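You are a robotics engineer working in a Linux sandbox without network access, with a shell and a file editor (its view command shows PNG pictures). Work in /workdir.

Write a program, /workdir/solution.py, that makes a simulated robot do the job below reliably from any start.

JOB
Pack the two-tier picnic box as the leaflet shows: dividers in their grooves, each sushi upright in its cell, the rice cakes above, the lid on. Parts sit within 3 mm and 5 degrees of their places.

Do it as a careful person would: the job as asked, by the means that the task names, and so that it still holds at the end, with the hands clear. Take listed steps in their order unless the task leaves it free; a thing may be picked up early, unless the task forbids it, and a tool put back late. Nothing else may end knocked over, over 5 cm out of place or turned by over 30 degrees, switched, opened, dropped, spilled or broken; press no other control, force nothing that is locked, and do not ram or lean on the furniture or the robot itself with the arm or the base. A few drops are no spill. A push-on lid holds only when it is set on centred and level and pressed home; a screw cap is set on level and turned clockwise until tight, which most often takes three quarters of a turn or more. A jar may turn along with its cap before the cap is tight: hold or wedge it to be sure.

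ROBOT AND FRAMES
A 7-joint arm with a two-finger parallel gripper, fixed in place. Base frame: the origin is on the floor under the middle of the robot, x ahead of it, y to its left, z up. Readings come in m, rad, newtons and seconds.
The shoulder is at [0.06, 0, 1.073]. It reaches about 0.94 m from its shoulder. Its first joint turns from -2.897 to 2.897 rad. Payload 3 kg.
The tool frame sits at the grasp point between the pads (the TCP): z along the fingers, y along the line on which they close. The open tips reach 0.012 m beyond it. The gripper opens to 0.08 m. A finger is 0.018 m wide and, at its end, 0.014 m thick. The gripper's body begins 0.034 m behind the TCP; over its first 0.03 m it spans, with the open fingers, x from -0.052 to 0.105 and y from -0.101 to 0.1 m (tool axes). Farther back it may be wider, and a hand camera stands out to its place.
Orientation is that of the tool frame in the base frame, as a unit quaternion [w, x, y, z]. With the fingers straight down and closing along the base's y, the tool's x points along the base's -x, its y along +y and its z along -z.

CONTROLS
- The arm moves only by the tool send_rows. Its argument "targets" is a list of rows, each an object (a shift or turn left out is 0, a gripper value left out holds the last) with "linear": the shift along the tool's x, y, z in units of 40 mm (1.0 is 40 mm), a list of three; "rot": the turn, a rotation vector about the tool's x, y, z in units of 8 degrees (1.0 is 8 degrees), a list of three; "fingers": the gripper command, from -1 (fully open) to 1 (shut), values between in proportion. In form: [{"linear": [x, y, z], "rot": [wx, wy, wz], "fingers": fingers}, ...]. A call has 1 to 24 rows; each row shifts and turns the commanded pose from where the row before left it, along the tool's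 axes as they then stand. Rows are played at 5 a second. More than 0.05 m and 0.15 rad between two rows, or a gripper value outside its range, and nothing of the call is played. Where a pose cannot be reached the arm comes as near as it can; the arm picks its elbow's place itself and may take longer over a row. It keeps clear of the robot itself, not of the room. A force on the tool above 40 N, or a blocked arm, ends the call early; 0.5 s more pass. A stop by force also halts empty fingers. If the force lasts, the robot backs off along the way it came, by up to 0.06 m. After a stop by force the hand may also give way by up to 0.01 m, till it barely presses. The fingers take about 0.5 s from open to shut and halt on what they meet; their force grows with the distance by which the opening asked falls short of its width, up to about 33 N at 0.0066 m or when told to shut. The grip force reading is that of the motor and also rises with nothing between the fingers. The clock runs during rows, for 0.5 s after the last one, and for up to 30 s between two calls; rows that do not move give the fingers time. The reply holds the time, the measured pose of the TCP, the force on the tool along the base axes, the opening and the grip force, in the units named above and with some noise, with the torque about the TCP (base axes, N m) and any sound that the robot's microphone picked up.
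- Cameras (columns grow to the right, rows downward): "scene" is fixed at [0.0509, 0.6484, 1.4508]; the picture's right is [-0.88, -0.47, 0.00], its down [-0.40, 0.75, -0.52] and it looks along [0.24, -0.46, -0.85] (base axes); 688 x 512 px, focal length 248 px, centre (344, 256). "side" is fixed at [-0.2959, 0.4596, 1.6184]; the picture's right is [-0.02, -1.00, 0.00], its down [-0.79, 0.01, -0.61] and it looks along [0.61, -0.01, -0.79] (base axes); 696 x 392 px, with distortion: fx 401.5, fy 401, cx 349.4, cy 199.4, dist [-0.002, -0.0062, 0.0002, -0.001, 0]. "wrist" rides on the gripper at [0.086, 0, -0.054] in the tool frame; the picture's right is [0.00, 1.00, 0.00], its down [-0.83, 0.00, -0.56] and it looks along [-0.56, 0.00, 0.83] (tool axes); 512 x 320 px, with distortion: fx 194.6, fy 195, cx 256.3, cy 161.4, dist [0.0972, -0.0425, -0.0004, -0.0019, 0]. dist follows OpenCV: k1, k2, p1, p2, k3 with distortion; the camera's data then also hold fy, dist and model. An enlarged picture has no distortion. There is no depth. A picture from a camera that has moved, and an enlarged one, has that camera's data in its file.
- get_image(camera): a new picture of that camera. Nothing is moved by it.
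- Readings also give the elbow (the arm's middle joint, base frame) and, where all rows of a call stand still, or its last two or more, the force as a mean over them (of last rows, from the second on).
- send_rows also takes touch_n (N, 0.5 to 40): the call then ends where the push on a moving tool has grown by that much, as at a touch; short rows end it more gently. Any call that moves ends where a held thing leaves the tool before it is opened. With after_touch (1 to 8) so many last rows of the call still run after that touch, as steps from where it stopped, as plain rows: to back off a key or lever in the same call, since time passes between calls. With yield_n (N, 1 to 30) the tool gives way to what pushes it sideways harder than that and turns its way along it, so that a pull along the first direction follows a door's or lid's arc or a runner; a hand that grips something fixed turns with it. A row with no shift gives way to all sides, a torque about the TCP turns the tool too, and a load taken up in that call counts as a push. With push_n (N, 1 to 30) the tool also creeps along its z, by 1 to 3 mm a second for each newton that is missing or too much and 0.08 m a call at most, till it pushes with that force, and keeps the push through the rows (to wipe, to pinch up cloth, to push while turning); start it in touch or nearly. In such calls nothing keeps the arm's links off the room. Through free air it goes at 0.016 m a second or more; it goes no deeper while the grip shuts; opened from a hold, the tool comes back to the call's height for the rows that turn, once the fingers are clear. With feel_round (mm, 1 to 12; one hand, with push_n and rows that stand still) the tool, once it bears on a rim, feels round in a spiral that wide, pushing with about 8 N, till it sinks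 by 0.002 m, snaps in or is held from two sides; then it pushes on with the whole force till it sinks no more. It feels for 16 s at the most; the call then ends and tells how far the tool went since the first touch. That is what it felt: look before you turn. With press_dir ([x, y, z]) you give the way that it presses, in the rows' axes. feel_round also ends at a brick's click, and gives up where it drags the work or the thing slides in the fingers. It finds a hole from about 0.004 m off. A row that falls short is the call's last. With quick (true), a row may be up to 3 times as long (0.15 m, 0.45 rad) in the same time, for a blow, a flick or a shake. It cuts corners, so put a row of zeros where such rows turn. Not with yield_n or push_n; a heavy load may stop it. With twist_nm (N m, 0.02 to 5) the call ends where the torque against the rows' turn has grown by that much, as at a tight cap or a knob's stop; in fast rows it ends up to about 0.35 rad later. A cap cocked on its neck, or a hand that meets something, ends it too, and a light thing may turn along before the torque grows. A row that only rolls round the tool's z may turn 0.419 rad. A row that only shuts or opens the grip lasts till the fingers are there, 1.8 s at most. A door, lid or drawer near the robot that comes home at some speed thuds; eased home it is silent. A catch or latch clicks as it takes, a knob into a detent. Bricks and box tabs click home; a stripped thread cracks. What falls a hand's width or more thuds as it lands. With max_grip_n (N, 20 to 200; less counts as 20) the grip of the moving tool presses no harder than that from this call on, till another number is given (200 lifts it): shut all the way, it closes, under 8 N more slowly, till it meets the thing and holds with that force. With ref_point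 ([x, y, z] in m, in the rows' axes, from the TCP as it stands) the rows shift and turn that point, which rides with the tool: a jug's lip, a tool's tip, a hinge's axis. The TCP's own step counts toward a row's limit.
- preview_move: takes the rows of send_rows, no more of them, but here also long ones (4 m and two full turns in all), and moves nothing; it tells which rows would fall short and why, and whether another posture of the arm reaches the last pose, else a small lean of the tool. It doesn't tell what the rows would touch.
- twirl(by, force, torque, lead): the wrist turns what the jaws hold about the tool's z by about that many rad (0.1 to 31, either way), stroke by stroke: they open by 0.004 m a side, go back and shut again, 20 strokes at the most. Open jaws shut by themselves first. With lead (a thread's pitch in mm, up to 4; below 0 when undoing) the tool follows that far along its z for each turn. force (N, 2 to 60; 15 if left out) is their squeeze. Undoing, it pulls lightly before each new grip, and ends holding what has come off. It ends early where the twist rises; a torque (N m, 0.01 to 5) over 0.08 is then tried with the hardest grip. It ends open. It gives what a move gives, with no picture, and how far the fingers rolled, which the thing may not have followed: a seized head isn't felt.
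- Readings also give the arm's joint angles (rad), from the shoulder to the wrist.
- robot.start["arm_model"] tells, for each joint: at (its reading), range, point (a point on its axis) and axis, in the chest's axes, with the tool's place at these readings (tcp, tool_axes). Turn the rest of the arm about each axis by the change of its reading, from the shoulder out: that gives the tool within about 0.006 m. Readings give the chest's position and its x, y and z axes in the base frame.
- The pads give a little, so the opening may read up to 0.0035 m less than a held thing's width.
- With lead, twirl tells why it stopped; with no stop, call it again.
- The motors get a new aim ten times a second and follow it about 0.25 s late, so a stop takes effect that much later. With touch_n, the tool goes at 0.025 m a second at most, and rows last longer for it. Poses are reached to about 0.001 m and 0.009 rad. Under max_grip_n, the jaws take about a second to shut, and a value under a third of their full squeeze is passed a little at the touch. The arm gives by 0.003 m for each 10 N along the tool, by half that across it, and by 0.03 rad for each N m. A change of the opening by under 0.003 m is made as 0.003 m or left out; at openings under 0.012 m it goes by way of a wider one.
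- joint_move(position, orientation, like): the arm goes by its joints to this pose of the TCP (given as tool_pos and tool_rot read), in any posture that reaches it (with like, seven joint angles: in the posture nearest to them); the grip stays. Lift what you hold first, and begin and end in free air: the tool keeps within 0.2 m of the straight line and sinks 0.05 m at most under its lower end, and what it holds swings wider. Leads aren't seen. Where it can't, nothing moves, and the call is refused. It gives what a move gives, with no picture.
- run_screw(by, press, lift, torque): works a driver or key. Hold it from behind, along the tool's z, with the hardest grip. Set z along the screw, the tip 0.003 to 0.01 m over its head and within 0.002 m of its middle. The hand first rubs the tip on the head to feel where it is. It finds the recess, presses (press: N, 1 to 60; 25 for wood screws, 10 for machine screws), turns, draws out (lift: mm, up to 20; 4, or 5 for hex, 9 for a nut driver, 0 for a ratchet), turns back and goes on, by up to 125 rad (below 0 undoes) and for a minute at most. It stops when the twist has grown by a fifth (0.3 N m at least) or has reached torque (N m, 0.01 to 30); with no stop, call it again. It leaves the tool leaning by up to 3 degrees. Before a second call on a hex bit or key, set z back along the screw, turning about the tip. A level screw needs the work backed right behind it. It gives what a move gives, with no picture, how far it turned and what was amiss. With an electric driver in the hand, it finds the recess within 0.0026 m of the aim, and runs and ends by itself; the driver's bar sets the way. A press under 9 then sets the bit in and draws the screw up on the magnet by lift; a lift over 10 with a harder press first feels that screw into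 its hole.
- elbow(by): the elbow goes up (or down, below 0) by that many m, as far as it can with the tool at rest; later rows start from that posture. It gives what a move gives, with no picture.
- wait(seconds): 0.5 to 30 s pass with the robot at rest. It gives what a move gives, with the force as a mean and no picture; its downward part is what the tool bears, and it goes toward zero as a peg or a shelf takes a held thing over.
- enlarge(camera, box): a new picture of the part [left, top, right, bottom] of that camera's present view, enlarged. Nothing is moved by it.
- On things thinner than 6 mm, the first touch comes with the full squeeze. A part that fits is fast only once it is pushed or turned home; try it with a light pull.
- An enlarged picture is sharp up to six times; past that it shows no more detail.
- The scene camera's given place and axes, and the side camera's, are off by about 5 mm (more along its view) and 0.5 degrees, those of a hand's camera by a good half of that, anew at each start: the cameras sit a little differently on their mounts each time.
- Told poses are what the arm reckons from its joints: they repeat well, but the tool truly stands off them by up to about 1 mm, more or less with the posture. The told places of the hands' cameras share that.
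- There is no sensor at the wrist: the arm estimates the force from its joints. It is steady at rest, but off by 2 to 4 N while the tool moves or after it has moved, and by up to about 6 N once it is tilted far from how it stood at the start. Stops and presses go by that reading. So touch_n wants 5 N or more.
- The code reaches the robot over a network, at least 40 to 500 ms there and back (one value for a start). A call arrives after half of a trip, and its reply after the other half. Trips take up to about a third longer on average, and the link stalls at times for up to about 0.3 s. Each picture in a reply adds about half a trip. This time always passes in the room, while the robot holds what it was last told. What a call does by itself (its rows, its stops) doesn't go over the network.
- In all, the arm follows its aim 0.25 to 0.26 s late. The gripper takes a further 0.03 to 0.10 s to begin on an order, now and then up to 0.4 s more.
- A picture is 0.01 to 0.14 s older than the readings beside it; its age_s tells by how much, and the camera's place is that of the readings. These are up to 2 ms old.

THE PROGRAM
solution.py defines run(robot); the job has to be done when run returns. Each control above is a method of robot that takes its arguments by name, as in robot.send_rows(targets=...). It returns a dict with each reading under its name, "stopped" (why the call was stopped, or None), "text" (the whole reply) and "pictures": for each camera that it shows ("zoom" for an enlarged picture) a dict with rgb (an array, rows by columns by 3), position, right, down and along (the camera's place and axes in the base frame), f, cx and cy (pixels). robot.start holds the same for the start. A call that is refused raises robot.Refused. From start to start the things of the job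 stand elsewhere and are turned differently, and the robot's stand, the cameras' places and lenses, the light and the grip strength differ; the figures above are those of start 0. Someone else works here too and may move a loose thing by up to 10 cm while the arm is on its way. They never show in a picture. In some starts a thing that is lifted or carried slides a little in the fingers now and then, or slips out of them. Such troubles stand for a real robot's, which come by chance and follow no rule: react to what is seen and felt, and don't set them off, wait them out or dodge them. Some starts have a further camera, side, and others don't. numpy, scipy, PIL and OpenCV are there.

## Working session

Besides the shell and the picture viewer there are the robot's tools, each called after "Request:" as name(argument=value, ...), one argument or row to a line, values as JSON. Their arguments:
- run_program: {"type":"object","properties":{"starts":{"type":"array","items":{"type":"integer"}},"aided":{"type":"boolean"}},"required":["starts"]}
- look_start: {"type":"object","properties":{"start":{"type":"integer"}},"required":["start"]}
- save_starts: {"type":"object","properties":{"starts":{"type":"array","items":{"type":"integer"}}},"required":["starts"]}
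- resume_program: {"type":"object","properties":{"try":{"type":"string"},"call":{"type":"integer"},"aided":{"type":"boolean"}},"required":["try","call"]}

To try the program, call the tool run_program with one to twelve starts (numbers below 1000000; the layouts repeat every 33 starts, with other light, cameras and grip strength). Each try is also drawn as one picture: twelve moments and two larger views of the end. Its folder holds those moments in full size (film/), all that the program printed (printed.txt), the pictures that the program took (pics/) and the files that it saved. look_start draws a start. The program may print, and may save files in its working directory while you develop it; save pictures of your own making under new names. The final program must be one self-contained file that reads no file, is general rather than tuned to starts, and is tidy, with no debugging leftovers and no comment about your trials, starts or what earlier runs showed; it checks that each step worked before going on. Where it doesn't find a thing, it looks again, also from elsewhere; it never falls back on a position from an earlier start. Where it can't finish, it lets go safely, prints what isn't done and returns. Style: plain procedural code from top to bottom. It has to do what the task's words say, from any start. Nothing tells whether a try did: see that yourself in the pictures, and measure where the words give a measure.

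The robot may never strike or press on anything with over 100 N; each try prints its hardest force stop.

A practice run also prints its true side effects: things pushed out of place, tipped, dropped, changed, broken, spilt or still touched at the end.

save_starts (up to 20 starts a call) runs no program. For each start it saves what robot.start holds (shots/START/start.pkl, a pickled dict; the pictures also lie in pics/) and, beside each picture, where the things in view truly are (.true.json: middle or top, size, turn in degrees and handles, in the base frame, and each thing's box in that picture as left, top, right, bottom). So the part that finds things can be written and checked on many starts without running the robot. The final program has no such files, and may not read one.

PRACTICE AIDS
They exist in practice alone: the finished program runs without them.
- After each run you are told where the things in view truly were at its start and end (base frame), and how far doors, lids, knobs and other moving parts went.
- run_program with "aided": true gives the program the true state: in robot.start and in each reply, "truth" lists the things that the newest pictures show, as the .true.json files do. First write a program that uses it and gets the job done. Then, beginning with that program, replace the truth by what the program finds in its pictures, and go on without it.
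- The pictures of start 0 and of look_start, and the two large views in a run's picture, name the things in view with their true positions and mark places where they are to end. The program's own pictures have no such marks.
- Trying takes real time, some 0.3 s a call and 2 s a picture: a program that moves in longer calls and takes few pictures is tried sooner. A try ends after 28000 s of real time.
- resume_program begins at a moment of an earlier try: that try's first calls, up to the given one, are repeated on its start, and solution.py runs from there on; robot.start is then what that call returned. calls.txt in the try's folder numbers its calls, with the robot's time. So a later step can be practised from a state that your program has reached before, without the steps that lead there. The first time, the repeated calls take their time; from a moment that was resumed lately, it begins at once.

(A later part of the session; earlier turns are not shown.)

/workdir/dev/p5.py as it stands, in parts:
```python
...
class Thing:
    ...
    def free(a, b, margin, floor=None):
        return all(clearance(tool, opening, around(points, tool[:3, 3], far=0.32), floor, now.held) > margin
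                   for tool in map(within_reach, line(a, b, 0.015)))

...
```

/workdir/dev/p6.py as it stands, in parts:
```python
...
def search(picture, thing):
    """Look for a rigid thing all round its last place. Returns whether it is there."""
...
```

Request:
run_program(
  starts=[66,77,81,84,85,67,68,70,72,74,75,82],
  aided=true,
)

```text
start 66: the program ran to its end; ended at 1516 s after 970 calls; force stops 0; side effects: pb tuna0 broken; picture: runs/041_start66/film.png
truly, at the start (base frame, m): lower tier middle [0.548, 0.477, 0.767], turned -45.0 degrees; upper tier middle [0.839, 0.325, 0.765], turned -132.0 degrees; picnic box lid middle [0.431, 0.695, 0.754], turned -51.0 degrees; long notched divider middle [0.462, 0.392, 0.756], turned -45.0 degrees; long notched divider middle [0.443, 0.372, 0.756], turned -45.0 degrees; short notched divider middle [0.423, 0.352, 0.756], turned -45.0 degrees; short notched divider middle [0.403, 0.332, 0.756], turned -45.0 degrees; plain divider middle [0.383, 0.313, 0.756], turned -45.0 degrees; salmon sushi middle [0.247, 0.744, 0.754], turned 139.0 degrees; salmon sushi middle [0.061, 0.641, 0.754], turned 1.0 degrees; tuna sushi middle [0.163, 0.491, 0.754], turned -77.0 degrees; tuna sushi middle [0.217, 0.459, 0.754], turned -59.0 degrees; egg sushi middle [0.224, 0.537, 0.764], turned -61.0 degrees; egg sushi middle [0.284, 0.557, 0.764], turned 5.0 degrees; cucumber roll middle [0.238, 0.817, 0.753], turned -75.0 degrees; cucumber roll middle [0.121, 0.552, 0.753], turned -130.0 degrees
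truly, at the end (base frame, m): lower tier middle [0.549, 0.478, 0.767], turned -45.0 degrees; upper tier middle [0.551, 0.478, 0.814], turned -45.0 degrees; picnic box lid middle [0.55, 0.479, 0.85], turned -45.0 degrees; long notched divider middle [0.531, 0.46, 0.762], turned -45.0 degrees; long notched divider middle [0.568, 0.497, 0.762], turned -45.0 degrees; short notched divider middle [0.571, 0.457, 0.762], turned -135.0 degrees; short notched divider middle [0.528, 0.5, 0.762], turned -135.0 degrees; plain divider middle [0.551, 0.478, 0.809], turned -135.0 degrees; salmon sushi middle [0.554, 0.397, 0.764], turned -18.0 degrees; salmon sushi middle [0.545, 0.557, 0.764], turned 24.0 degrees; tuna sushi middle [0.628, 0.472, 0.764], turned -73.0 degrees; tuna sushi middle [0.47, 0.485, 0.764], turned -82.0 degrees; egg sushi middle [0.586, 0.513, 0.764], turned -39.0 degrees; egg sushi middle [0.513, 0.44, 0.764], turned -19.0 degrees; cucumber roll middle [0.592, 0.435, 0.763], turned -148.0 degrees; cucumber roll middle [0.508, 0.521, 0.763], turned -120.0 degrees
Trying again: the fingers meet something beside the tuna piece.
Trying again: the fingers meet something beside the tuna piece.
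Trying again: the fingers meet something beside the tuna piece.
Trying again: the fingers meet something beside the tuna piece.
Trying again: the fingers meet something beside the tuna piece.
Trying again: the tuna piece is not in the fingers.
Trying again: the upper piece is not where it was.
Trying again: the upper piece is not where it was.

start 77: the program ran to its end; ended at 1938 s after 971 calls; force stops 0; side effects: none; picture: runs/041_start77/film.png
truly, at the start (base frame, m): lower tier middle [0.619, 0.477, 0.767], turned -45.0 degrees; upper tier middle [0.818, 0.341, 0.765], turned -42.0 degrees; picnic box lid middle [0.47, 0.676, 0.754], turned -40.0 degrees; long notched divider middle [0.533, 0.392, 0.756], turned -45.0 degrees; long notched divider middle [0.513, 0.372, 0.756], turned -45.0 degrees; short notched divider middle [0.494, 0.352, 0.756], turned -45.0 degrees; short notched divider middle [0.474, 0.332, 0.756], turned -45.0 degrees; plain divider middle [0.454, 0.312, 0.756], turned -45.0 degrees; salmon sushi middle [0.144, 0.755, 0.754], turned 171.0 degrees; salmon sushi middle [0.334, 0.805, 0.754], turned 9.0 degrees; tuna sushi middle [0.129, 0.669, 0.754], turned -156.0 degrees; tuna sushi middle [0.231, 0.494, 0.754], turned -133.0 degrees; egg sushi middle [0.258, 0.679, 0.764], turned 99.0 degrees; egg sushi middle [0.417, 0.465, 0.764], turned -146.0 degrees; cucumber roll middle [0.284, 0.559, 0.763], turned 29.0 degrees; cucumber roll middle [0.269, 0.78, 0.753], turned 116.0 degrees
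truly, at the end (base frame, m): lower tier middle [0.619, 0.478, 0.767], turned -45.0 degrees; upper tier middle [0.818, 0.341, 0.765], turned -42.0 degrees; picnic box lid middle [0.47, 0.676, 0.754], turned -40.0 degrees; long notched divider middle [0.601, 0.46, 0.762], turned -45.0 degrees; long notched divider middle [0.637, 0.497, 0.762], turned -45.0 degrees; short notched divider middle [0.64, 0.457, 0.762], turned -135.0 degrees; short notched divider middle [0.598, 0.499, 0.762], turned -135.0 degrees; plain divider middle [0.454, 0.312, 0.756], turned -45.0 degrees; salmon sushi middle [0.144, 0.755, 0.754], turned 171.0 degrees; salmon sushi middle [0.334, 0.805, 0.754], turned 9.0 degrees; tuna sushi middle [0.571, 0.528, 0.764], turned -57.0 degrees; tuna sushi middle [0.539, 0.484, 0.764], turned -120.0 degrees; egg sushi middle [0.258, 0.679, 0.764], turned 99.0 degrees; egg sushi middle [0.417, 0.465, 0.764], turned -146.0 degrees; cucumber roll middle [0.284, 0.559, 0.763], turned 29.0 degrees; cucumber roll middle [0.269, 0.78, 0.753], turned 116.0 degrees
Trying again: the tuna piece is not in the fingers.
Trying again: the tuna piece is not in the fingers.
Trying again: the tuna piece is not in the fingers.
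Stopped: no headway is made. Not done: tuna, tuna, salmon, salmon, plum, cucumber, cucumber, egg, egg, upper, plain, pink, pink, green, green, lid.

start 81: the program ran to its end; ended at 1366 s after 847 calls; force stops 0; side effects: none; picture: runs/041_start81/film.png
truly, at the start (base frame, m): lower tier middle [0.69, 0.336, 0.767], turned -45.0 degrees; upper tier middle [0.913, 0.162, 0.765], turned -39.0 degrees; picnic box lid middle [0.539, 0.541, 0.754], turned -138.0 degrees; long notched divider middle [0.605, 0.249, 0.756], turned -45.0 degrees; long notched divider middle [0.584, 0.23, 0.756], turned -45.0 degrees; short notched divider middle [0.564, 0.211, 0.756], turned -45.0 degrees; short notched divider middle [0.545, 0.191, 0.756], turned -45.0 degrees; plain divider middle [0.525, 0.171, 0.756], turned -45.0 degrees; salmon sushi middle [0.443, 0.414, 0.764], turned -172.0 degrees; salmon sushi middle [0.335, 0.589, 0.754], turned 105.0 degrees; tuna sushi middle [0.446, 0.328, 0.764], turned 122.0 degrees; tuna sushi middle [0.62, 0.111, 0.754], turned -43.0 degrees; egg sushi middle [0.262, 0.508, 0.758], turned 6.0 degrees; egg sushi middle [0.335, 0.423, 0.764], turned -62.0 degrees; cucumber roll middle [0.452, 0.643, 0.753], turned -103.0 degrees; cucumber roll middle [0.431, 0.256, 0.758], turned -124.0 degrees
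truly, at the end (base frame, m): lower tier middle [0.689, 0.335, 0.767], turned -45.0 degrees; upper tier middle [0.689, 0.335, 0.814], turned -45.0 degrees; picnic box lid middle [0.688, 0.334, 0.85], turned 135.0 degrees; long notched divider middle [0.67, 0.316, 0.762], turned -45.0 degrees; long notched divider middle [0.707, 0.353, 0.762], turned -45.0 degrees; short notched divider middle [0.71, 0.313, 0.762], turned 45.0 degrees; short notched divider middle [0.668, 0.356, 0.762], turned 45.0 degrees; plain divider middle [0.688, 0.335, 0.809], turned 45.0 degrees; salmon sushi middle [0.684, 0.414, 0.764], turned -105.0 degrees; salmon sushi middle [0.693, 0.255, 0.764], turned 144.0 degrees; tuna sushi middle [0.611, 0.341, 0.764], turned 102.0 degrees; tuna sushi middle [0.767, 0.328, 0.764], turned -25.0 degrees; egg sushi middle [0.65, 0.299, 0.764], turned 11.0 degrees; egg sushi middle [0.726, 0.371, 0.764], turned 172.0 degrees; cucumber roll middle [0.731, 0.291, 0.763], turned -136.0 degrees; cucumber roll middle [0.646, 0.377, 0.763], turned -127.0 degrees
Trying again: the tuna piece is not in the fingers.
Trying again: the salmon piece is not in the fingers.

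start 84: the program ran to its end; ended at 1474 s after 1060 calls; force stops 0; side effects: pb salmon0 broken; picture: runs/041_start84/film.png
truly, at the start (base frame, m): lower tier middle [0.693, 0.408, 0.767], turned -54.0 degrees; upper tier middle [0.853, 0.219, 0.765], turned -56.0 degrees; picnic box lid middle [0.519, 0.568, 0.754], turned -120.0 degrees; long notched divider middle [0.569, 0.286, 0.756], turned -45.0 degrees; long notched divider middle [0.549, 0.266, 0.756], turned -45.0 degrees; short notched divider middle [0.529, 0.246, 0.756], turned -45.0 degrees; short notched divider middle [0.509, 0.226, 0.756], turned -45.0 degrees; plain divider middle [0.489, 0.206, 0.756], turned -45.0 degrees; salmon sushi middle [0.196, 0.492, 0.758], turned 137.0 degrees; salmon sushi middle [0.33, 0.344, 0.754], turned 141.0 degrees; tuna sushi middle [0.33, 0.464, 0.764], turned 39.0 degrees; tuna sushi middle [0.409, 0.316, 0.764], turned 80.0 degrees; egg sushi middle [0.227, 0.424, 0.754], turned 161.0 degrees; egg sushi middle [0.598, 0.314, 0.756], turned 60.0 degrees; cucumber roll middle [0.448, 0.37, 0.763], turned -58.0 degrees; cucumber roll middle [0.332, 0.694, 0.753], turned -93.0 degrees
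truly, at the end (base frame, m): lower tier middle [0.666, 0.395, 0.767], turned -54.0 degrees; upper tier middle [0.667, 0.395, 0.814], turned -55.0 degrees; picnic box lid middle [0.666, 0.395, 0.85], turned -55.0 degrees; long notched divider middle [0.646, 0.379, 0.762], turned 126.0 degrees; long notched divider middle [0.688, 0.41, 0.762], turned 126.0 degrees; short notched divider middle [0.684, 0.371, 0.762], turned 36.0 degrees; short notched divider middle [0.649, 0.419, 0.762], turned 36.0 degrees; plain divider middle [0.667, 0.396, 0.809], turned 35.0 degrees; salmon sushi middle [0.673, 0.475, 0.764], turned 7.0 degrees; tuna sushi middle [0.743, 0.378, 0.764], turned 17.0 degrees; tuna sushi middle [0.59, 0.414, 0.764], turned 113.0 degrees; egg sushi middle [0.709, 0.426, 0.764], turned -174.0 degrees; egg sushi middle [0.624, 0.365, 0.764], turned 82.0 degrees; cucumber roll middle [0.632, 0.442, 0.763], turned -62.0 degrees; cucumber roll middle [0.703, 0.347, 0.763], turned -140.0 degrees; plum roll middle [0.667, 0.394, 0.763], turned -99.0 degrees
Trying again: the short piece is not in the fingers.
Trying again: the salmon piece is not in the fingers.
Trying again: the plum piece is not where it was.
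Trying again: the plum piece is not where it was.
Trying again: the lid piece is not in the fingers.

start 85: the program ran to its end; ended at 294 s after 139 calls; force stops 0; side effects: none; picture: runs/041_start85/film.png
truly, at the start (base frame, m): lower tier middle [0.619, 0.521, 0.767], turned 136.0 degrees; upper tier middle [0.801, 0.329, 0.765], turned 47.0 degrees; picnic box lid middle [0.439, 0.719, 0.754], turned -126.0 degrees; long notched divider middle [0.533, 0.392, 0.756], turned -45.0 degrees; long notched divider middle [0.513, 0.372, 0.756], turned -45.0 degrees; short notched divider middle [0.494, 0.352, 0.756], turned -45.0 degrees; short notched divider middle [0.474, 0.332, 0.756], turned -45.0 degrees; plain divider middle [0.454, 0.313, 0.756], turned -45.0 degrees; salmon sushi middle [0.387, 0.385, 0.758], turned 40.0 degrees; salmon sushi middle [0.199, 0.532, 0.754], turned -134.0 degrees; tuna sushi middle [0.319, 0.401, 0.754], turned -34.0 degrees; tuna sushi middle [0.372, 0.55, 0.764], turned 145.0 degrees; egg sushi middle [0.147, 0.576, 0.754], turned 107.0 degrees; egg sushi middle [0.301, 0.497, 0.764], turned -109.0 degrees; cucumber roll middle [0.392, 0.461, 0.763], turned -47.0 degrees; cucumber roll middle [0.138, 0.657, 0.753], turned 177.0 degrees
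truly, at the end (base frame, m): lower tier middle [0.592, 0.51, 0.767], turned 136.0 degrees; upper tier middle [0.801, 0.329, 0.765], turned 47.0 degrees; picnic box lid middle [0.439, 0.719, 0.754], turned -126.0 degrees; long notched divider middle [0.533, 0.392, 0.756], turned -45.0 degrees; long notched divider middle [0.513, 0.372, 0.756], turned -45.0 degrees; short notched divider middle [0.494, 0.352, 0.756], turned -45.0 degrees; short notched divider middle [0.474, 0.332, 0.756], turned -45.0 degrees; plain divider middle [0.62, 0.522, 0.762], turned -45.0 degrees; salmon sushi middle [0.387, 0.385, 0.758], turned 40.0 degrees; salmon sushi middle [0.199, 0.532, 0.754], turned -134.0 degrees; tuna sushi middle [0.319, 0.401, 0.754], turned -34.0 degrees; tuna sushi middle [0.372, 0.55, 0.764], turned 145.0 degrees; egg sushi middle [0.147, 0.576, 0.754], turned 107.0 degrees; egg sushi middle [0.301, 0.497, 0.764], turned -109.0 degrees; cucumber roll middle [0.392, 0.461, 0.763], turned -47.0 degrees; cucumber roll middle [0.138, 0.657, 0.753], turned 177.0 degrees
Trying again: the long piece does not sit right.
Trying again: the lid is out of reach.
Trying again: the long piece cannot be set down as it is held.
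Trying again: the long piece cannot be set down as it is held.
Trying again: the long piece cannot be set down as it is held.
Trying again: the long piece cannot be set down as it is held.
Trying again: the long piece cannot be set down as it is held.
Trying again: the long piece cannot be set down as it is held.
Trying again: the long piece cannot be set down as it is held.
Trying again: the long piece cannot be set down as it is held.
Trying again: the long piece cannot be set down as it is held.
Trying again: the long piece cannot be set down as it is held.
Trying again: the long piece cannot be set down as it is held.
Trying again: the long piece cannot be set down as it is held.
Trying again: the long piece cannot be set down as it is held.
Trying again: the long piece cannot be set down as it is held.
Trying again: the long piece cannot be set down as it is held.
Trying again: the long piece cannot be set down as it is held.
Trying again: the long piece cannot be set down as it is held.
Trying again: the long piece cannot be set down as it is held.
Stopped: no headway is made. Not done: long, long, short, short, tuna, tuna, salmon, salmon, plum, cucumber, cucumber, egg, egg, upper, plain, pink, pink, green, green, lid.

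start 67: the program ran to its end; ended at 2382 s after 1323 calls; force stops 0; side effects: none; picture: runs/041_start67/film.png
truly, at the start (base frame, m): lower tier middle [0.548, 0.336, 0.767], turned -45.0 degrees; upper tier middle [0.775, 0.144, 0.765], turned -36.0 degrees; picnic box lid middle [0.39, 0.513, 0.754], turned -45.0 degrees; long notched divider middle [0.463, 0.25, 0.756], turned -45.0 degrees; long notched divider middle [0.443, 0.23, 0.756], turned -45.0 degrees; short notched divider middle [0.423, 0.211, 0.756], turned -45.0 degrees; short notched divider middle [0.403, 0.191, 0.756], turned -45.0 degrees; plain divider middle [0.383, 0.171, 0.756], turned -45.0 degrees; salmon sushi middle [0.279, 0.244, 0.754], turned -139.0 degrees; salmon sushi middle [0.134, 0.621, 0.754], turned -92.0 degrees; tuna sushi middle [0.083, 0.433, 0.754], turned 29.0 degrees; tuna sushi middle [0.236, 0.482, 0.764], turned 151.0 degrees; egg sushi middle [0.06, 0.545, 0.754], turned -128.0 degrees; egg sushi middle [0.325, 0.29, 0.764], turned 148.0 degrees; cucumber roll middle [0.243, 0.655, 0.753], turned 113.0 degrees; cucumber roll middle [0.145, 0.407, 0.759], turned -17.0 degrees
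truly, at the end (base frame, m): lower tier middle [0.55, 0.334, 0.767], turned -45.0 degrees; upper tier middle [0.775, 0.144, 0.765], turned -36.0 degrees; picnic box lid middle [0.39, 0.513, 0.754], turned -45.0 degrees; long notched divider middle [0.531, 0.316, 0.762], turned -45.0 degrees; long notched divider middle [0.568, 0.352, 0.762], turned -45.0 degrees; short notched divider middle [0.571, 0.313, 0.762], turned 45.0 degrees; short notched divider middle [0.529, 0.356, 0.762], turned 45.0 degrees; plain divider middle [0.383, 0.171, 0.756], turned -45.0 degrees; salmon sushi middle [0.545, 0.414, 0.764], turned 160.0 degrees; salmon sushi middle [0.555, 0.255, 0.764], turned 138.0 degrees; tuna sushi middle [0.471, 0.341, 0.764], turned 28.0 degrees; tuna sushi middle [0.627, 0.328, 0.764], turned 106.0 degrees; egg sushi middle [0.06, 0.545, 0.754], turned -128.0 degrees; egg sushi middle [0.324, 0.289, 0.764], turned 147.0 degrees; cucumber roll middle [0.275, 0.625, 0.753], turned 113.0 degrees; cucumber roll middle [0.507, 0.376, 0.763], turned -77.0 degrees
Trying again: the salmon piece is not in the fingers.
Trying again: the salmon piece does not sit right.
Trying again: the cucumber piece is not in the fingers.
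Trying again: the cucumber piece is not in the fingers.
Trying again: the cucumber piece is not where it was.
Trying again: the cucumber piece is not in the fingers.
Trying again: the fingers find nothing to hold.
Trying again: the fingers find nothing to hold.
Trying again: the fingers do not get at the cucumber piece.
Trying again: the fingers do not get at the cucumber piece.
Trying again: the fingers do not get at the cucumber piece.
Trying again: the fingers do not get at the cucumber piece.
Trying again: the fingers do not get at the cucumber piece.
Trying again: the fingers find nothing to hold.
Trying again: the fingers do not get at the cucumber piece.
Trying again: the fingers do not get at the cucumber piece.
Trying again: the fingers do not get at the cucumber piece.
Trying again: the fingers do not get at the cucumber piece.
Trying again: the fingers do not get at the cucumber piece.
Trying again: the fingers do not get at the cucumber piece.
Trying again: the fingers do not get at the cucumber piece.
Trying again: the fingers do not get at the cucumber piece.
Trying again: the fingers find nothing to hold.
Trying again: the fingers do not get at the cucumber piece.
Stopped: no headway is made. Not done: tuna, tuna, salmon, salmon, plum, cucumber, cucumber, egg, egg, upper, plain, pink, pink, green, green, lid.

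start 68: the program did not end by itself; ended at 1067 s after 556 calls; force stops 0; side effects: none; picture: runs/041_start68/film.png
truly, at the start (base frame, m): lower tier middle [0.664, 0.496, 0.767], turned -46.0 degrees; upper tier middle [0.866, 0.295, 0.765], turned 41.0 degrees; picnic box lid middle [0.469, 0.657, 0.754], turned -33.0 degrees; long notched divider middle [0.569, 0.356, 0.756], turned -45.0 degrees; long notched divider middle [0.549, 0.337, 0.756], turned -45.0 degrees; short notched divider middle [0.529, 0.317, 0.756], turned -45.0 degrees; short notched divider middle [0.509, 0.297, 0.756], turned -45.0 degrees; plain divider middle [0.489, 0.277, 0.756], turned -45.0 degrees; salmon sushi middle [0.221, 0.541, 0.758], turned 75.0 degrees; salmon sushi middle [0.432, 0.474, 0.764], turned -161.0 degrees; tuna sushi middle [0.175, 0.617, 0.754], turned 145.0 degrees; tuna sushi middle [0.635, 0.351, 0.756], turned 79.0 degrees; egg sushi middle [0.321, 0.398, 0.754], turned -116.0 degrees; egg sushi middle [0.399, 0.413, 0.764], turned 165.0 degrees; cucumber roll middle [0.234, 0.76, 0.753], turned -53.0 degrees; cucumber roll middle [0.345, 0.515, 0.763], turned -36.0 degrees
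truly, at the end (base frame, m): lower tier middle [0.641, 0.475, 0.767], turned -32.0 degrees; upper tier middle [0.866, 0.295, 0.765], turned 41.0 degrees; picnic box lid middle [0.469, 0.657, 0.754], turned -33.0 degrees; long notched divider middle [0.628, 0.452, 0.762], turned -32.0 degrees; long notched divider middle [0.655, 0.497, 0.762], turned -32.0 degrees; short notched divider middle [0.666, 0.458, 0.762], turned 58.0 degrees; short notched divider middle [0.616, 0.491, 0.762], turned 59.0 degrees; plain divider middle [0.489, 0.277, 0.756], turned -45.0 degrees; salmon sushi middle [0.664, 0.397, 0.764], turned 117.0 degrees; salmon sushi middle [0.618, 0.55, 0.764], turned 147.0 degrees; tuna sushi middle [0.563, 0.461, 0.764], turned 153.0 degrees; tuna sushi middle [0.72, 0.488, 0.764], turned 55.0 degrees; egg sushi middle [0.321, 0.398, 0.754], turned -116.0 degrees; egg sushi middle [0.399, 0.413, 0.764], turned 165.0 degrees; cucumber roll middle [0.308, 0.721, 0.753], turned -60.0 degrees; cucumber roll middle [0.591, 0.506, 0.763], turned -52.0 degrees
Trying again: the cucumber piece is not in the fingers.
Trying again: the fingers do not get at the cucumber piece.
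Trying again: the fingers do not get at the cucumber piece.
Trying again: the fingers do not get at the cucumber piece.
Trying again: the fingers find nothing to hold.

start 70: the program ran to its end; ended at 1225 s after 821 calls; force stops 0; side effects: none; picture: runs/041_start70/film.png
truly, at the start (base frame, m): lower tier middle [0.537, 0.396, 0.767], turned 111.0 degrees; upper tier middle [0.712, 0.209, 0.765], turned 133.0 degrees; picnic box lid middle [0.381, 0.572, 0.754], turned -144.0 degrees; long notched divider middle [0.427, 0.286, 0.756], turned -45.0 degrees; long notched divider middle [0.407, 0.266, 0.756], turned -45.0 degrees; short notched divider middle [0.388, 0.246, 0.756], turned -45.0 degrees; short notched divider middle [0.368, 0.226, 0.756], turned -45.0 degrees; plain divider middle [0.348, 0.206, 0.756], turned -45.0 degrees; salmon sushi middle [0.038, 0.601, 0.754], turned -16.0 degrees; salmon sushi middle [0.195, 0.403, 0.764], turned -112.0 degrees; tuna sushi middle [0.151, 0.37, 0.754], turned 127.0 degrees; tuna sushi middle [0.114, 0.677, 0.754], turned -51.0 degrees; egg sushi middle [0.309, 0.361, 0.764], turned 26.0 degrees; egg sushi middle [0.254, 0.649, 0.754], turned 83.0 degrees; cucumber roll middle [0.206, 0.304, 0.753], turned 156.0 degrees; cucumber roll middle [0.137, 0.445, 0.763], turned 63.0 degrees
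truly, at the end (base frame, m): lower tier middle [0.538, 0.394, 0.767], turned 110.0 degrees; upper tier middle [0.539, 0.394, 0.814], turned -70.0 degrees; picnic box lid middle [0.539, 0.393, 0.85], turned -70.0 degrees; long notched divider middle [0.514, 0.385, 0.762], turned -69.0 degrees; long notched divider middle [0.562, 0.403, 0.762], turned -69.0 degrees; short notched divider middle [0.548, 0.366, 0.762], turned 20.0 degrees; short notched divider middle [0.527, 0.422, 0.762], turned 20.0 degrees; plain divider middle [0.54, 0.394, 0.809], turned 20.0 degrees; salmon sushi middle [0.509, 0.319, 0.764], turned 146.0 degrees; salmon sushi middle [0.566, 0.469, 0.764], turned 100.0 degrees; tuna sushi middle [0.468, 0.432, 0.764], turned 113.0 degrees; tuna sushi middle [0.607, 0.356, 0.764], turned -89.0 degrees; egg sushi middle [0.588, 0.412, 0.764], turned 53.0 degrees; egg sushi middle [0.489, 0.376, 0.764], turned 53.0 degrees; cucumber roll middle [0.517, 0.448, 0.763], turned -153.0 degrees; cucumber roll middle [0.558, 0.337, 0.763], turned -59.0 degrees

start 72: the program did not end by itself; ended at 1175 s after 853 calls; force stops 0; side effects: pb cucumber1 broken; picture: runs/041_start72/film.png
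truly, at the start (base frame, m): lower tier middle [0.643, 0.528, 0.767], turned 42.0 degrees; upper tier middle [0.778, 0.361, 0.765], turned -137.0 degrees; picnic box lid middle [0.457, 0.679, 0.754], turned -46.0 degrees; long notched divider middle [0.533, 0.392, 0.756], turned -45.0 degrees; long notched divider middle [0.513, 0.372, 0.756], turned -45.0 degrees; short notched divider middle [0.494, 0.352, 0.756], turned -45.0 degrees; short notched divider middle [0.474, 0.332, 0.756], turned -45.0 degrees; plain divider middle [0.454, 0.312, 0.756], turned -45.0 degrees; salmon sushi middle [0.287, 0.64, 0.764], turned -163.0 degrees; salmon sushi middle [0.199, 0.534, 0.754], turned 75.0 degrees; tuna sushi middle [0.349, 0.562, 0.764], turned -109.0 degrees; tuna sushi middle [0.402, 0.465, 0.764], turned -1.0 degrees; egg sushi middle [0.134, 0.652, 0.754], turned 31.0 degrees; egg sushi middle [0.369, 0.812, 0.754], turned -77.0 degrees; cucumber roll middle [0.357, 0.405, 0.759], turned 14.0 degrees; cucumber roll middle [0.253, 0.795, 0.753], turned 109.0 degrees
truly, at the end (base frame, m): lower tier middle [0.613, 0.515, 0.767], turned 33.0 degrees; upper tier middle [0.778, 0.361, 0.765], turned -137.0 degrees; picnic box lid middle [0.457, 0.679, 0.754], turned -46.0 degrees; long notched divider middle [0.598, 0.537, 0.762], turned 33.0 degrees; long notched divider middle [0.627, 0.494, 0.762], turned 33.0 degrees; short notched divider middle [0.588, 0.499, 0.762], turned -57.0 degrees; short notched divider middle [0.638, 0.532, 0.762], turned -57.0 degrees; plain divider middle [0.454, 0.312, 0.756], turned -45.0 degrees; salmon sushi middle [0.534, 0.526, 0.764], turned -93.0 degrees; tuna sushi middle [0.591, 0.439, 0.764], turned -36.0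 degrees; tuna sushi middle [0.634, 0.59, 0.764], turned -84.0 degrees; egg sushi middle [0.134, 0.652, 0.754], turned 31.0 degrees; egg sushi middle [0.369, 0.812, 0.754], turned -77.0 degrees; cucumber roll middle [0.663, 0.548, 0.763], turned -169.0 degrees; cucumber roll middle [0.562, 0.483, 0.763], turned 84.0 degrees; plum roll middle [0.612, 0.515, 0.763], turned -170.0 degrees
Trying again: the lower piece is not in the fingers.
Trying again: the salmon piece is not in the fingers.
Trying again: the salmon piece does not go into its place.
Trying again: the cucumber piece is not in the fingers.
Trying again: the egg piece is not where it was.

start 74: the program ran to its end; ended at 1270 s after 842 calls; force stops 0; side effects: none; picture: runs/041_start74/film.png
truly, at the start (base frame, m): lower tier middle [0.689, 0.407, 0.767], turned -45.0 degrees; upper tier middle [0.908, 0.241, 0.765], turned 147.0 degrees; picnic box lid middle [0.569, 0.59, 0.754], turned 48.0 degrees; long notched divider middle [0.604, 0.321, 0.756], turned -45.0 degrees; long notched divider middle [0.584, 0.301, 0.756], turned -45.0 degrees; short notched divider middle [0.564, 0.281, 0.756], turned -45.0 degrees; short notched divider middle [0.544, 0.262, 0.756], turned -45.0 degrees; plain divider middle [0.525, 0.242, 0.756], turned -45.0 degrees; salmon sushi middle [0.514, 0.751, 0.754], turned 93.0 degrees; salmon sushi middle [0.386, 0.557, 0.764], turned -159.0 degrees; tuna sushi middle [0.215, 0.583, 0.754], turned 6.0 degrees; tuna sushi middle [0.482, 0.377, 0.764], turned 49.0 degrees; egg sushi middle [0.514, 0.424, 0.764], turned -165.0 degrees; egg sushi middle [0.413, 0.414, 0.764], turned 25.0 degrees; cucumber roll middle [0.399, 0.327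, 0.753], turned 61.0 degrees; cucumber roll middle [0.302, 0.571, 0.763], turned -76.0 degrees
truly, at the end (base frame, m): lower tier middle [0.689, 0.408, 0.767], turned -45.0 degrees; upper tier middle [0.69, 0.409, 0.814], turned 135.0 degrees; picnic box lid middle [0.689, 0.41, 0.85], turned -45.0 degrees; long notched divider middle [0.671, 0.389, 0.762], turned -45.0 degrees; long notched divider middle [0.708, 0.426, 0.762], turned -45.0 degrees; short notched divider middle [0.711, 0.387, 0.762], turned 45.0 degrees; short notched divider middle [0.668, 0.429, 0.762], turned 45.0 degrees; plain divider middle [0.69, 0.409, 0.809], turned 45.0 degrees; salmon sushi middle [0.694, 0.326, 0.764], turned 144.0 degrees; salmon sushi middle [0.683, 0.487, 0.764], turned -108.0 degrees; tuna sushi middle [0.768, 0.402, 0.764], turned -35.0 degrees; tuna sushi middle [0.61, 0.413, 0.764], turned 56.0 degrees; egg sushi middle [0.653, 0.372, 0.764], turned -101.0 degrees; egg sushi middle [0.726, 0.444, 0.764], turned -92.0 degrees; cucumber roll middle [0.647, 0.449, 0.763], turned 56.0 degrees; cucumber roll middle [0.733, 0.365, 0.763], turned -119.0 degrees

start 75: the program ran to its end; ended at 2007 s after 1468 calls; force stops 0; side effects: pb tuna0 broken; pb tuna1 broken; picture: runs/041_start75/film.png
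truly, at the start (base frame, m): lower tier middle [0.583, 0.3, 0.767], turned -45.0 degrees; upper tier middle [0.793, 0.154, 0.765], turned -44.0 degrees; picnic box lid middle [0.417, 0.488, 0.754], turned -47.0 degrees; long notched divider middle [0.498, 0.215, 0.756], turned -45.0 degrees; long notched divider middle [0.478, 0.195, 0.756], turned -45.0 degrees; short notched divider middle [0.458, 0.175, 0.756], turned -45.0 degrees; short notched divider middle [0.438, 0.155, 0.756], turned -45.0 degrees; plain divider middle [0.419, 0.136, 0.756], turned -45.0 degrees; salmon sushi middle [0.307, 0.598, 0.754], turned 50.0 degrees; salmon sushi middle [0.144, 0.537, 0.754], turned -29.0 degrees; tuna sushi middle [0.388, 0.33, 0.764], turned -78.0 degrees; tuna sushi middle [0.204, 0.318, 0.754], turned 44.0 degrees; egg sushi middle [0.248, 0.481, 0.764], turned -165.0 degrees; egg sushi middle [0.286, 0.229, 0.754], turned -164.0 degrees; cucumber roll middle [0.3, 0.416, 0.763], turned 30.0 degrees; cucumber roll middle [0.134, 0.38, 0.753], turned 104.0 degrees
truly, at the end (base frame, m): lower tier middle [0.584, 0.301, 0.767], turned -45.0 degrees; upper tier middle [0.793, 0.154, 0.765], turned -44.0 degrees; picnic box lid middle [0.417, 0.488, 0.754], turned -47.0 degrees; long notched divider middle [0.565, 0.283, 0.762], turned -45.0 degrees; long notched divider middle [0.602, 0.319, 0.762], turned -45.0 degrees; short notched divider middle [0.605, 0.28, 0.762], turned 45.0 degrees; short notched divider middle [0.563, 0.322, 0.762], turned 45.0 degrees; plain divider middle [0.419, 0.136, 0.756], turned -45.0 degrees; salmon sushi middle [0.307, 0.598, 0.754], turned 50.0 degrees; salmon sushi middle [0.144, 0.537, 0.754], turned -29.0 degrees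; tuna sushi middle [0.384, 0.345, 0.764], turned -82.0 degrees; tuna sushi middle [0.504, 0.306, 0.763], turned 24.0 degrees; egg sushi middle [0.248, 0.481, 0.764], turned -165.0 degrees; egg sushi middle [0.286, 0.229, 0.754], turned -164.0 degrees; cucumber roll middle [0.3, 0.416, 0.763], turned 30.0 degrees; cucumber roll middle [0.134, 0.38, 0.753], turned 104.0 degrees
Trying again: the short piece is not in the fingers.
Trying again: the tuna piece does not sit right.
Trying again: the fingers find nothing to hold.
Trying again: the fingers find nothing to hold.
Trying again: the fingers find nothing to hold.
Trying again: the fingers find nothing to hold.
Trying again: the fingers find nothing to hold.
Trying again: the fingers find nothing to hold.
Trying again: the fingers find nothing to hold.
Trying again: the fingers find nothing to hold.
Trying again: the fingers find nothing to hold.
Trying again: the fingers find nothing to hold.
Trying again: the fingers find nothing to hold.
Trying again: the fingers find nothing to hold.
Trying again: the fingers find nothing to hold.
Trying again: the fingers find nothing to hold.
Trying again: the fingers find nothing to hold.
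Trying again: the fingers find nothing to hold.
Trying again: the fingers find nothing to hold.
Trying again: the fingers find nothing to hold.
Trying again: the fingers find nothing to hold.
Trying again: the fingers find nothing to hold.
Trying again: the fingers find nothing to hold.
Stopped: no headway is made. Not done: tuna, salmon, salmon, plum, cucumber, cucumber, egg, egg, upper, plain, pink, pink, green, green, lid.

start 82: the program ran to its end; ended at 1517 s after 838 calls; force stops 0; side effects: none; picture: runs/041_start82/film.png
truly, at the start (base frame, m): lower tier middle [0.654, 0.442, 0.767], turned -45.0 degrees; upper tier middle [0.87, 0.279, 0.765], turned -39.0 degrees; picnic box lid middle [0.512, 0.629, 0.754], turned 33.0 degrees; long notched divider middle [0.569, 0.356, 0.756], turned -45.0 degrees; long notched divider middle [0.549, 0.336, 0.756], turned -45.0 degrees; short notched divider middle [0.529, 0.317, 0.756], turned -45.0 degrees; short notched divider middle [0.509, 0.297, 0.756], turned -45.0 degrees; plain divider middle [0.489, 0.277, 0.756], turned -45.0 degrees; salmon sushi middle [0.177, 0.63, 0.756], turned -155.0 degrees; salmon sushi middle [0.329, 0.394, 0.754], turned -41.0 degrees; tuna sushi middle [0.189, 0.677, 0.754], turned -64.0 degrees; tuna sushi middle [0.306, 0.603, 0.764], turned -27.0 degrees; egg sushi middle [0.318, 0.741, 0.754], turned 178.0 degrees; egg sushi middle [0.295, 0.453, 0.754], turned -145.0 degrees; cucumber roll middle [0.399, 0.362, 0.759], turned 17.0 degrees; cucumber roll middle [0.248, 0.715, 0.753], turned -10.0 degrees
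truly, at the end (base frame, m): lower tier middle [0.656, 0.441, 0.767], turned -45.0 degrees; upper tier middle [0.657, 0.44, 0.814], turned -45.0 degrees; picnic box lid middle [0.658, 0.44, 0.85], turned -45.0 degrees; long notched divider middle [0.637, 0.422, 0.762], turned -45.0 degrees; long notched divider middle [0.674, 0.459, 0.762], turned -45.0 degrees; short notched divider middle [0.677, 0.419, 0.762], turned 45.0 degrees; short notched divider middle [0.635, 0.462, 0.762], turned 45.0 degrees; plain divider middle [0.657, 0.44, 0.809], turned 45.0 degrees; salmon sushi middle [0.661, 0.359, 0.764], turned 112.0 degrees; salmon sushi middle [0.65, 0.52, 0.764], turned 50.0 degrees; tuna sushi middle [0.736, 0.434, 0.764], turned -105.0 degrees; tuna sushi middle [0.576, 0.446, 0.764], turned -17.0 degrees; egg sushi middle [0.618, 0.403, 0.764], turned 165.0 degrees; egg sushi middle [0.693, 0.477, 0.764], turned 101.0 degrees; cucumber roll middle [0.614, 0.484, 0.763], turned 11.0 degrees; cucumber roll middle [0.698, 0.396, 0.763], turned -52.0 degrees
```

```bash
cd /workdir; cat > tmp/t41.py <<'E'
import re,sys
for s in sys.argv[1:]:
    L=open(f'/workdir/runs/{s}/log.txt').read().split('\n'); C=[l.split() for l in open(f'/workdir/runs/{s}/calls.txt') if l[0].isdigit()]
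    name={int(c[0]):c[3] for c in C if len(c)>3}; out=''; stops=set()
    for l in L:
        m=re.search(r'c(\d+) p',l)
        if not m: continue
        c=int(m.group(1))
        if 'pack ==' in l: kind=l.split("'")[1]
        if 'left the tool' in l: stops.add(c); out+='[L]'
        if 'drop_held' in l and 'TROUBLE' not in l: out+='DROP '
        if 'close_softly ->' in l:
            o,f=l.split()[-3:-1]; k=c; marks=''
            while name.get(k)=='wait':
                n=0
                while name.get(k)=='wait': k-=1; n+=1
                marks=str(n)+','+marks; k-=3
            out+=f" {kind[:2]}:{marks}{o}/{f}"
    print(s[-2:],out)
E
python3 tmp/t41.py $(cd runs; ls -d 041*) | cut -c1-520; tail -3 runs/041_start68/log.txt runs/041_start72/log.txt | cut -c1-200; tail -3 runs/041_start68/printed.txt runs/041_start72/printed.txt; free -m
```

```text
66  tu:1,31.9/1.8 tu:7,6,1,26.4/25.5DROP  tu:3,35.0/0.7 sa:6,1,31.3/1.7 sa:8,2,31.3/1.2 pl:1,31.6/1.2 cu:2,31.9/0.5[L] cu:6,7,1,29.8/1.9[L] eg:6,6,1,29.8/2.2[L] eg:7,6,1,29.8/2.2 pi:8,2,41.2/1.1 pi:1,41.2/1.4[L] gr:7,1,40.3/1.2[L] gr:6,2,40.3/1.3
67 [L] tu:6,5,1,31.0/1.8[L] tu:6,5,2,30.8/1.0[L] sa:6,6,1,30.8/1.3DROP [L] sa:12,5,2,30.4/1.5[L] sa:7,1,31.1/1.5[L] pl:6,6,1,30.1/1.4[L] cu:7,4,32.2/0.8DROP [L][L] cu:6,12,1,30.6/1.3DROP [L] cu:6,5,1,30.4/1.4[L] cu:6,7,3,30.8/0.9DROP 
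68  tu:2,32.0/1.0 tu:7,32.4/0.3 sa:2,31.2/1.0 sa:4,32.4/0.5 sa:2,32.0/0.6 pl:1,31.2/1.7[L] cu:6,2,31.6/1.0 cu:4,32.8/0.5DROP 
70 [L] tu:6,1,30.9/1.6[L][L] tu:6,6,1,29.8/2.1[L] sa:6,1,31.1/1.5[L][L] sa:6,7,1,29.8/2.5 pl:2,32.1/1.0 cu:7,6,1,29.8/1.5 cu:5,32.1/0.5[L] eg:6,7,1,28.7/3.1 eg:3,32.1/0.8 pi:1,41.1/1.6 pi:6,2,40.5/1.6 gr:7,2,40.5/1.3[L] gr:8,1,40.5/1.7
72 [L]DROP  tu:6,6,2,30.7/1.7[L] tu:5,6,1,30.7/1.5[L] sa:6,5,1,30.5/1.5 sa:6,6,1,30.7/1.5DROP [L] sa:6,6,1,31.0/1.2[L] sa:6,6,1,30.7/1.4[L] pl:6,5,2,31.0/1.5[L] cu:6,7,1,30.5/1.4[L] cu:6,5,1,30.2/24.7DROP  cu:7,5,6,2,28.8/1.3
74 [L] tu:6,2,31.0/1.5 tu:1,31.4/1.3 sa:3,32.0/0.5 sa:2,32.2/1.1[L] sa:5,5,1,29.0/3.1[L] pl:6,6,6,1,29.0/2.6[L] cu:7,1,31.0/1.2[L] cu:6,6,1,28.8/3.1[L] eg:2,31.4/0.9 eg:2,31.4/1.4[L] pi:6,6,1,38.4/2.8[L] pi:6,1,40.5/1.3 gr:2,41.8/1.0[L] gr:6,2,40.3/1.6
75 [L]DROP [L][L] tu:7,7,9,30.2/1.2[L][L]
77 [L] tu:6,1,31.0/19.3DROP [L] tu:7,6,1,29.6/20.0DROP [L] tu:7,2,32.1/0.8[L] tu:6,2,32.3/1.3DROP 
81 [L] tu:1,29.2/19.6DROP [L] tu:7,1,31.0/1.3[L] tu:2,31.3/1.4 sa:3,32.0/0.8 sa:5,34.6/0.7DROP [L] sa:1,31.3/1.3 pl:7,2,32.0/1.5[L] cu:6,9,1,30.2/1.6 cu:2,31.3/1.1 eg:7,6,1,29.2/1.5 eg:6,6,1,29.9/1.9[L] eg:2,31.3/1.2 pi:10,42.5/0.4[L] pi:2,41.4/1.2 gr:2,41.4/1.0[L] gr:2,41.4/0.8
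82  tu:3,32.0/0.7[L] tu:6,1,31.2/1.2[L] sa:7,2,31.2/2.1 sa:1,32.0/1.2 sa:3,32.2/0.8[L] pl:7,6,1,29.9/1.7[L] cu:6,7,1,27.6/4.9[L] cu:5,1,30.9/1.4[L][L] eg:6,6,1,29.9/2.3[L] eg:6,5,1,29.9/2.2[L] pi:2,41.3/0.8[L] pi:1,41.1/1.3[L] gr:2,41.3/1.0 gr:4,41.3/1.1
84 [L][L] lo:6,6,1,29.7/2.5[L]DROP  tu:7,6,1,29.3/2.9[L] tu:7,6,1,29.7/2.4 sa:5,34.7/0.6DROP  sa:8,1,31.0/1.7[L] sa:6,6,11,30.2/0.4[L] pl:6,6,1,30.5/1.4[L] cu:6,6,7,30.8/0.5 cu:8,6,1,27.5/4.6[L] eg:6,6,1,30.7/1.6 eg:5,2,31.0/1.4 pi:11,2,41.5/1.2 pi:4,41.7/0.6 gr:1,41.0/1.2[L] gr:6,2,41.5/1.0[L]DROP 
85 
               total        used        free      shared  buff/cache   available
Mem:            3984         369        3582          13         274        3615
Swap:              0           0           0tail: option used in invalid context -- 3
tail: option used in invalid context -- 3
```

```bash
cd /workdir; python3 - <<'E'
import pickle
for s in (66,81):
    o=pickle.load(open(f'runs/040_start{s}/free.pkl','rb'))
    print(s)
    for a,b in ((0,50),(50,100),(100,150),(150,184),(184,208)):
        print('  ',' '.join(f'{x[0]:.2f}>{x[1]:.2f}' for x in o[a:b]))
E
for s in 68 72; do tail -n 3 runs/041_start$s/log.txt | cut -c1-200; tail -n 2 runs/041_start$s/printed.txt; tail -n 2 runs/041_start$s/calls.txt; done
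```

```text
66
   48.00>48.00 29.00>29.10 48.00>48.00 29.25>29.10 48.00>48.00 29.50>30.10 48.00>48.00 29.75>30.10 48.00>48.00 30.00>30.10 48.00>48.00 30.25>30.10 48.00>48.00 30.50>30.10 48.00>48.00 30.75>31.00 48.00>48.00 31.00>31.00 48.00>48.00 31.25>31.00 48.00>48.00 31.50>31.90 48.00>48.00 31.75>31.90 48.00>48.00 32.00>31.90 48.00>48.00 32.25>31.90 48.00>48.00 32.50>31.90 48.00>48.00 32.75>32.90 48.00>48.00 33.00>32.90 48.00>48.00 33.25>32.90 48.00>48.00 33.50>34.10 48.00>48.00 33.75>34.10 48.00>48.00 34.00>34.10 48.00>48.00 34.25>34.10 48.00>48.00 34.50>34.10 48.00>48.00 34.75>35.00 48.00>48.00 35.00>35.00
   80.00>80.00 29.00>28.80 80.00>80.00 29.25>29.50 80.00>79.40 29.50>29.80 80.00>79.40 29.75>30.40 80.00>79.70 30.00>30.40 80.00>79.70 30.25>30.40 80.00>79.70 30.50>30.40 80.00>80.00 30.75>30.40 80.00>79.70 31.00>31.60 80.00>79.70 31.25>31.60 80.00>79.70 31.50>31.60 80.00>80.00 31.75>31.90 80.00>80.00 32.00>31.60 80.00>79.70 32.25>32.50 80.00>79.70 32.50>32.50 80.00>79.70 32.75>32.50 80.00>80.00 33.00>33.50 80.00>79.70 33.25>33.50 80.00>79.70 33.50>33.20 80.00>80.00 33.75>33.80 80.00>80.00 34.00>33.80 80.00>80.00 34.25>34.40 80.00>79.70 34.50>34.70 80.00>80.00 34.75>35.00 80.00>80.00 35.00>35.00
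   34.00>35.00 29.00>28.80 34.25>33.80 29.25>28.80 34.50>35.00 29.50>29.80 34.75>35.00 29.75>29.80 35.00>35.00 30.00>29.80 35.25>35.00 30.25>29.80 35.50>36.00 30.50>31.00 35.75>36.00 30.75>31.00 36.00>36.00 31.00>31.00 36.25>36.00 31.25>31.00 36.50>36.90 31.50>31.90 36.75>36.90 31.75>31.90 37.00>36.90 32.00>31.90 37.25>36.90 32.25>31.90 37.50>37.80 32.50>32.90 37.75>37.80 32.75>32.90 38.00>37.80 33.00>32.90 38.25>37.80 33.25>32.90 38.50>38.70 33.50>33.80 38.75>38.70 33.75>33.80 39.00>38.70 34.00>33.80 39.25>38.70 34.25>33.80 39.50>40.00 34.50>35.00 39.75>40.00 34.75>35.00 40.00>40.00 35.00>35.00
   58.00>58.00 40.00>40.00 58.00>58.00 40.25>40.00 58.00>58.00 40.50>40.90 58.00>58.00 40.75>40.90 58.00>58.00 41.00>40.90 58.00>58.00 41.25>40.90 58.00>58.00 41.50>41.80 58.00>58.00 41.75>41.80 58.00>58.00 42.00>41.80 58.00>58.00 42.25>41.80 58.00>58.00 42.50>42.80 58.00>58.00 42.75>42.80 58.00>58.00 43.00>42.80 58.00>58.00 43.25>42.80 58.00>58.00 43.50>44.00 58.00>58.00 43.75>44.00 58.00>58.00 44.00>44.00
   48.00>48.00 36.00>36.00 35.50>36.00 48.00>48.00 36.00>36.00 35.00>36.00 48.00>48.00 36.00>36.00 34.60>36.00 48.00>48.00 36.00>36.00 34.40>36.00 48.00>48.00 36.00>36.00 34.00>32.90 48.00>48.00 36.00>36.00 33.50>32.90 48.00>48.00 36.00>36.00 33.00>32.90 48.00>48.00 36.00>36.00 32.50>32.90
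81
   48.00>47.90 29.00>29.20 48.00>47.90 29.25>29.20 48.00>47.90 29.50>29.90 48.00>47.90 29.75>29.90 48.00>47.90 30.00>29.90 48.00>47.90 30.25>29.90 48.00>47.90 30.50>29.90 48.00>47.90 30.75>31.00 48.00>47.90 31.00>31.00 48.00>47.90 31.25>31.00 48.00>47.90 31.50>32.00 48.00>47.90 31.75>32.00 48.00>47.90 32.00>32.00 48.00>47.90 32.25>32.00 48.00>47.90 32.50>32.00 48.00>47.90 32.75>33.10 48.00>47.90 33.00>33.10 48.00>47.90 33.25>33.10 48.00>47.90 33.50>33.80 48.00>47.90 33.75>33.80 48.00>47.90 34.00>33.80 48.00>47.90 34.25>33.80 48.00>47.90 34.50>33.80 48.00>47.90 34.75>34.90 48.00>47.90 35.00>34.90
   80.00>79.60 29.00>28.40 80.00>79.90 29.25>29.20 80.00>79.90 29.50>29.50 80.00>79.90 29.75>29.50 80.00>79.90 30.00>30.20 80.00>79.90 30.25>30.20 80.00>79.90 30.50>30.20 80.00>79.90 30.75>31.30 80.00>79.90 31.00>31.30 80.00>79.90 31.25>31.30 80.00>79.90 31.50>31.30 80.00>79.90 31.75>32.00 80.00>79.90 32.00>32.00 80.00>79.90 32.25>32.40 80.00>79.90 32.50>32.40 80.00>79.90 32.75>33.10 80.00>79.60 33.00>33.10 80.00>79.60 33.25>33.10 80.00>79.90 33.50>33.10 80.00>79.60 33.75>34.20 80.00>79.90 34.00>34.20 80.00>79.60 34.25>33.80 80.00>79.90 34.50>34.60 80.00>79.90 34.75>34.20 80.00>79.90 35.00>35.30
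   34.00>35.30 29.00>29.50 34.25>34.60 29.25>29.50 34.50>34.60 29.50>29.50 34.75>34.60 29.75>29.50 35.00>35.30 30.00>30.20 35.25>35.30 30.25>30.20 35.50>35.30 30.50>30.20 35.75>35.30 30.75>30.20 36.00>36.40 31.00>31.30 36.25>36.40 31.25>31.30 36.50>36.40 31.50>31.30 36.75>36.40 31.75>31.30 37.00>37.40 32.00>32.40 37.25>37.40 32.25>32.40 37.50>37.40 32.50>32.40 37.75>37.40 32.75>32.40 38.00>38.50 33.00>33.50 38.25>38.50 33.25>33.50 38.50>38.50 33.50>33.50 38.75>38.50 33.75>33.50 39.00>39.20 34.00>34.60 39.25>39.20 34.25>34.60 39.50>39.20 34.50>34.60 39.75>39.20 34.75>34.60 40.00>40.30 35.00>35.30
   58.00>58.30 40.00>40.30 58.00>58.30 40.25>40.30 58.00>58.30 40.50>40.30 58.00>58.30 40.75>40.30 58.00>58.30 41.00>41.40 58.00>58.30 41.25>41.40 58.00>58.30 41.50>41.40 58.00>58.30 41.75>41.40 58.00>58.30 42.00>42.50 58.00>58.30 42.25>42.50 58.00>58.30 42.50>42.50 58.00>58.30 42.75>42.50 58.00>58.30 43.00>43.60 58.00>58.30 43.25>43.60 58.00>58.30 43.50>43.60 58.00>58.30 43.75>43.60 58.00>58.30 44.00>44.30
   48.00>48.20 36.00>36.40 35.50>36.40 48.00>48.20 36.00>36.40 35.00>36.40 48.00>48.20 36.00>36.40 34.60>33.50 48.00>48.20 36.00>36.40 34.40>33.50 48.00>48.20 36.00>36.40 34.00>33.50 48.00>48.20 36.00>36.40 33.50>33.50 48.00>48.20 36.00>36.40 33.00>33.50 48.00>48.20 36.00>36.40 32.50>32.40
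[1034.3 c543 p150]   restage TROUBLE the fingers find nothing to hold
[1034.3 c543 p150]  advance TROUBLE the fingers find nothing to hold
[1051.1 c550 p153]   locate -> cucumber 0.04 [854.  488.5 759.3] y169.5 t65.4  (1.0s)
Trying again: the fingers do not get at the cucumber piece.
Trying again: the fingers find nothing to hold.
555 1066.3 s send_rows
556 1066.7 s get_image
[1159.0 c846 p198]    examine TROUBLE the egg piece is not where it was
[1159.0 c846 p198]   pack TROUBLE the egg piece is not where it was
[1159.0 c846 p198]  advance TROUBLE the egg piece is not where it was
Trying again: the cucumber piece is not in the fingers.
Trying again: the egg piece is not where it was.
852 1175.1 s send_rows
853 1175.1 s get_image
```

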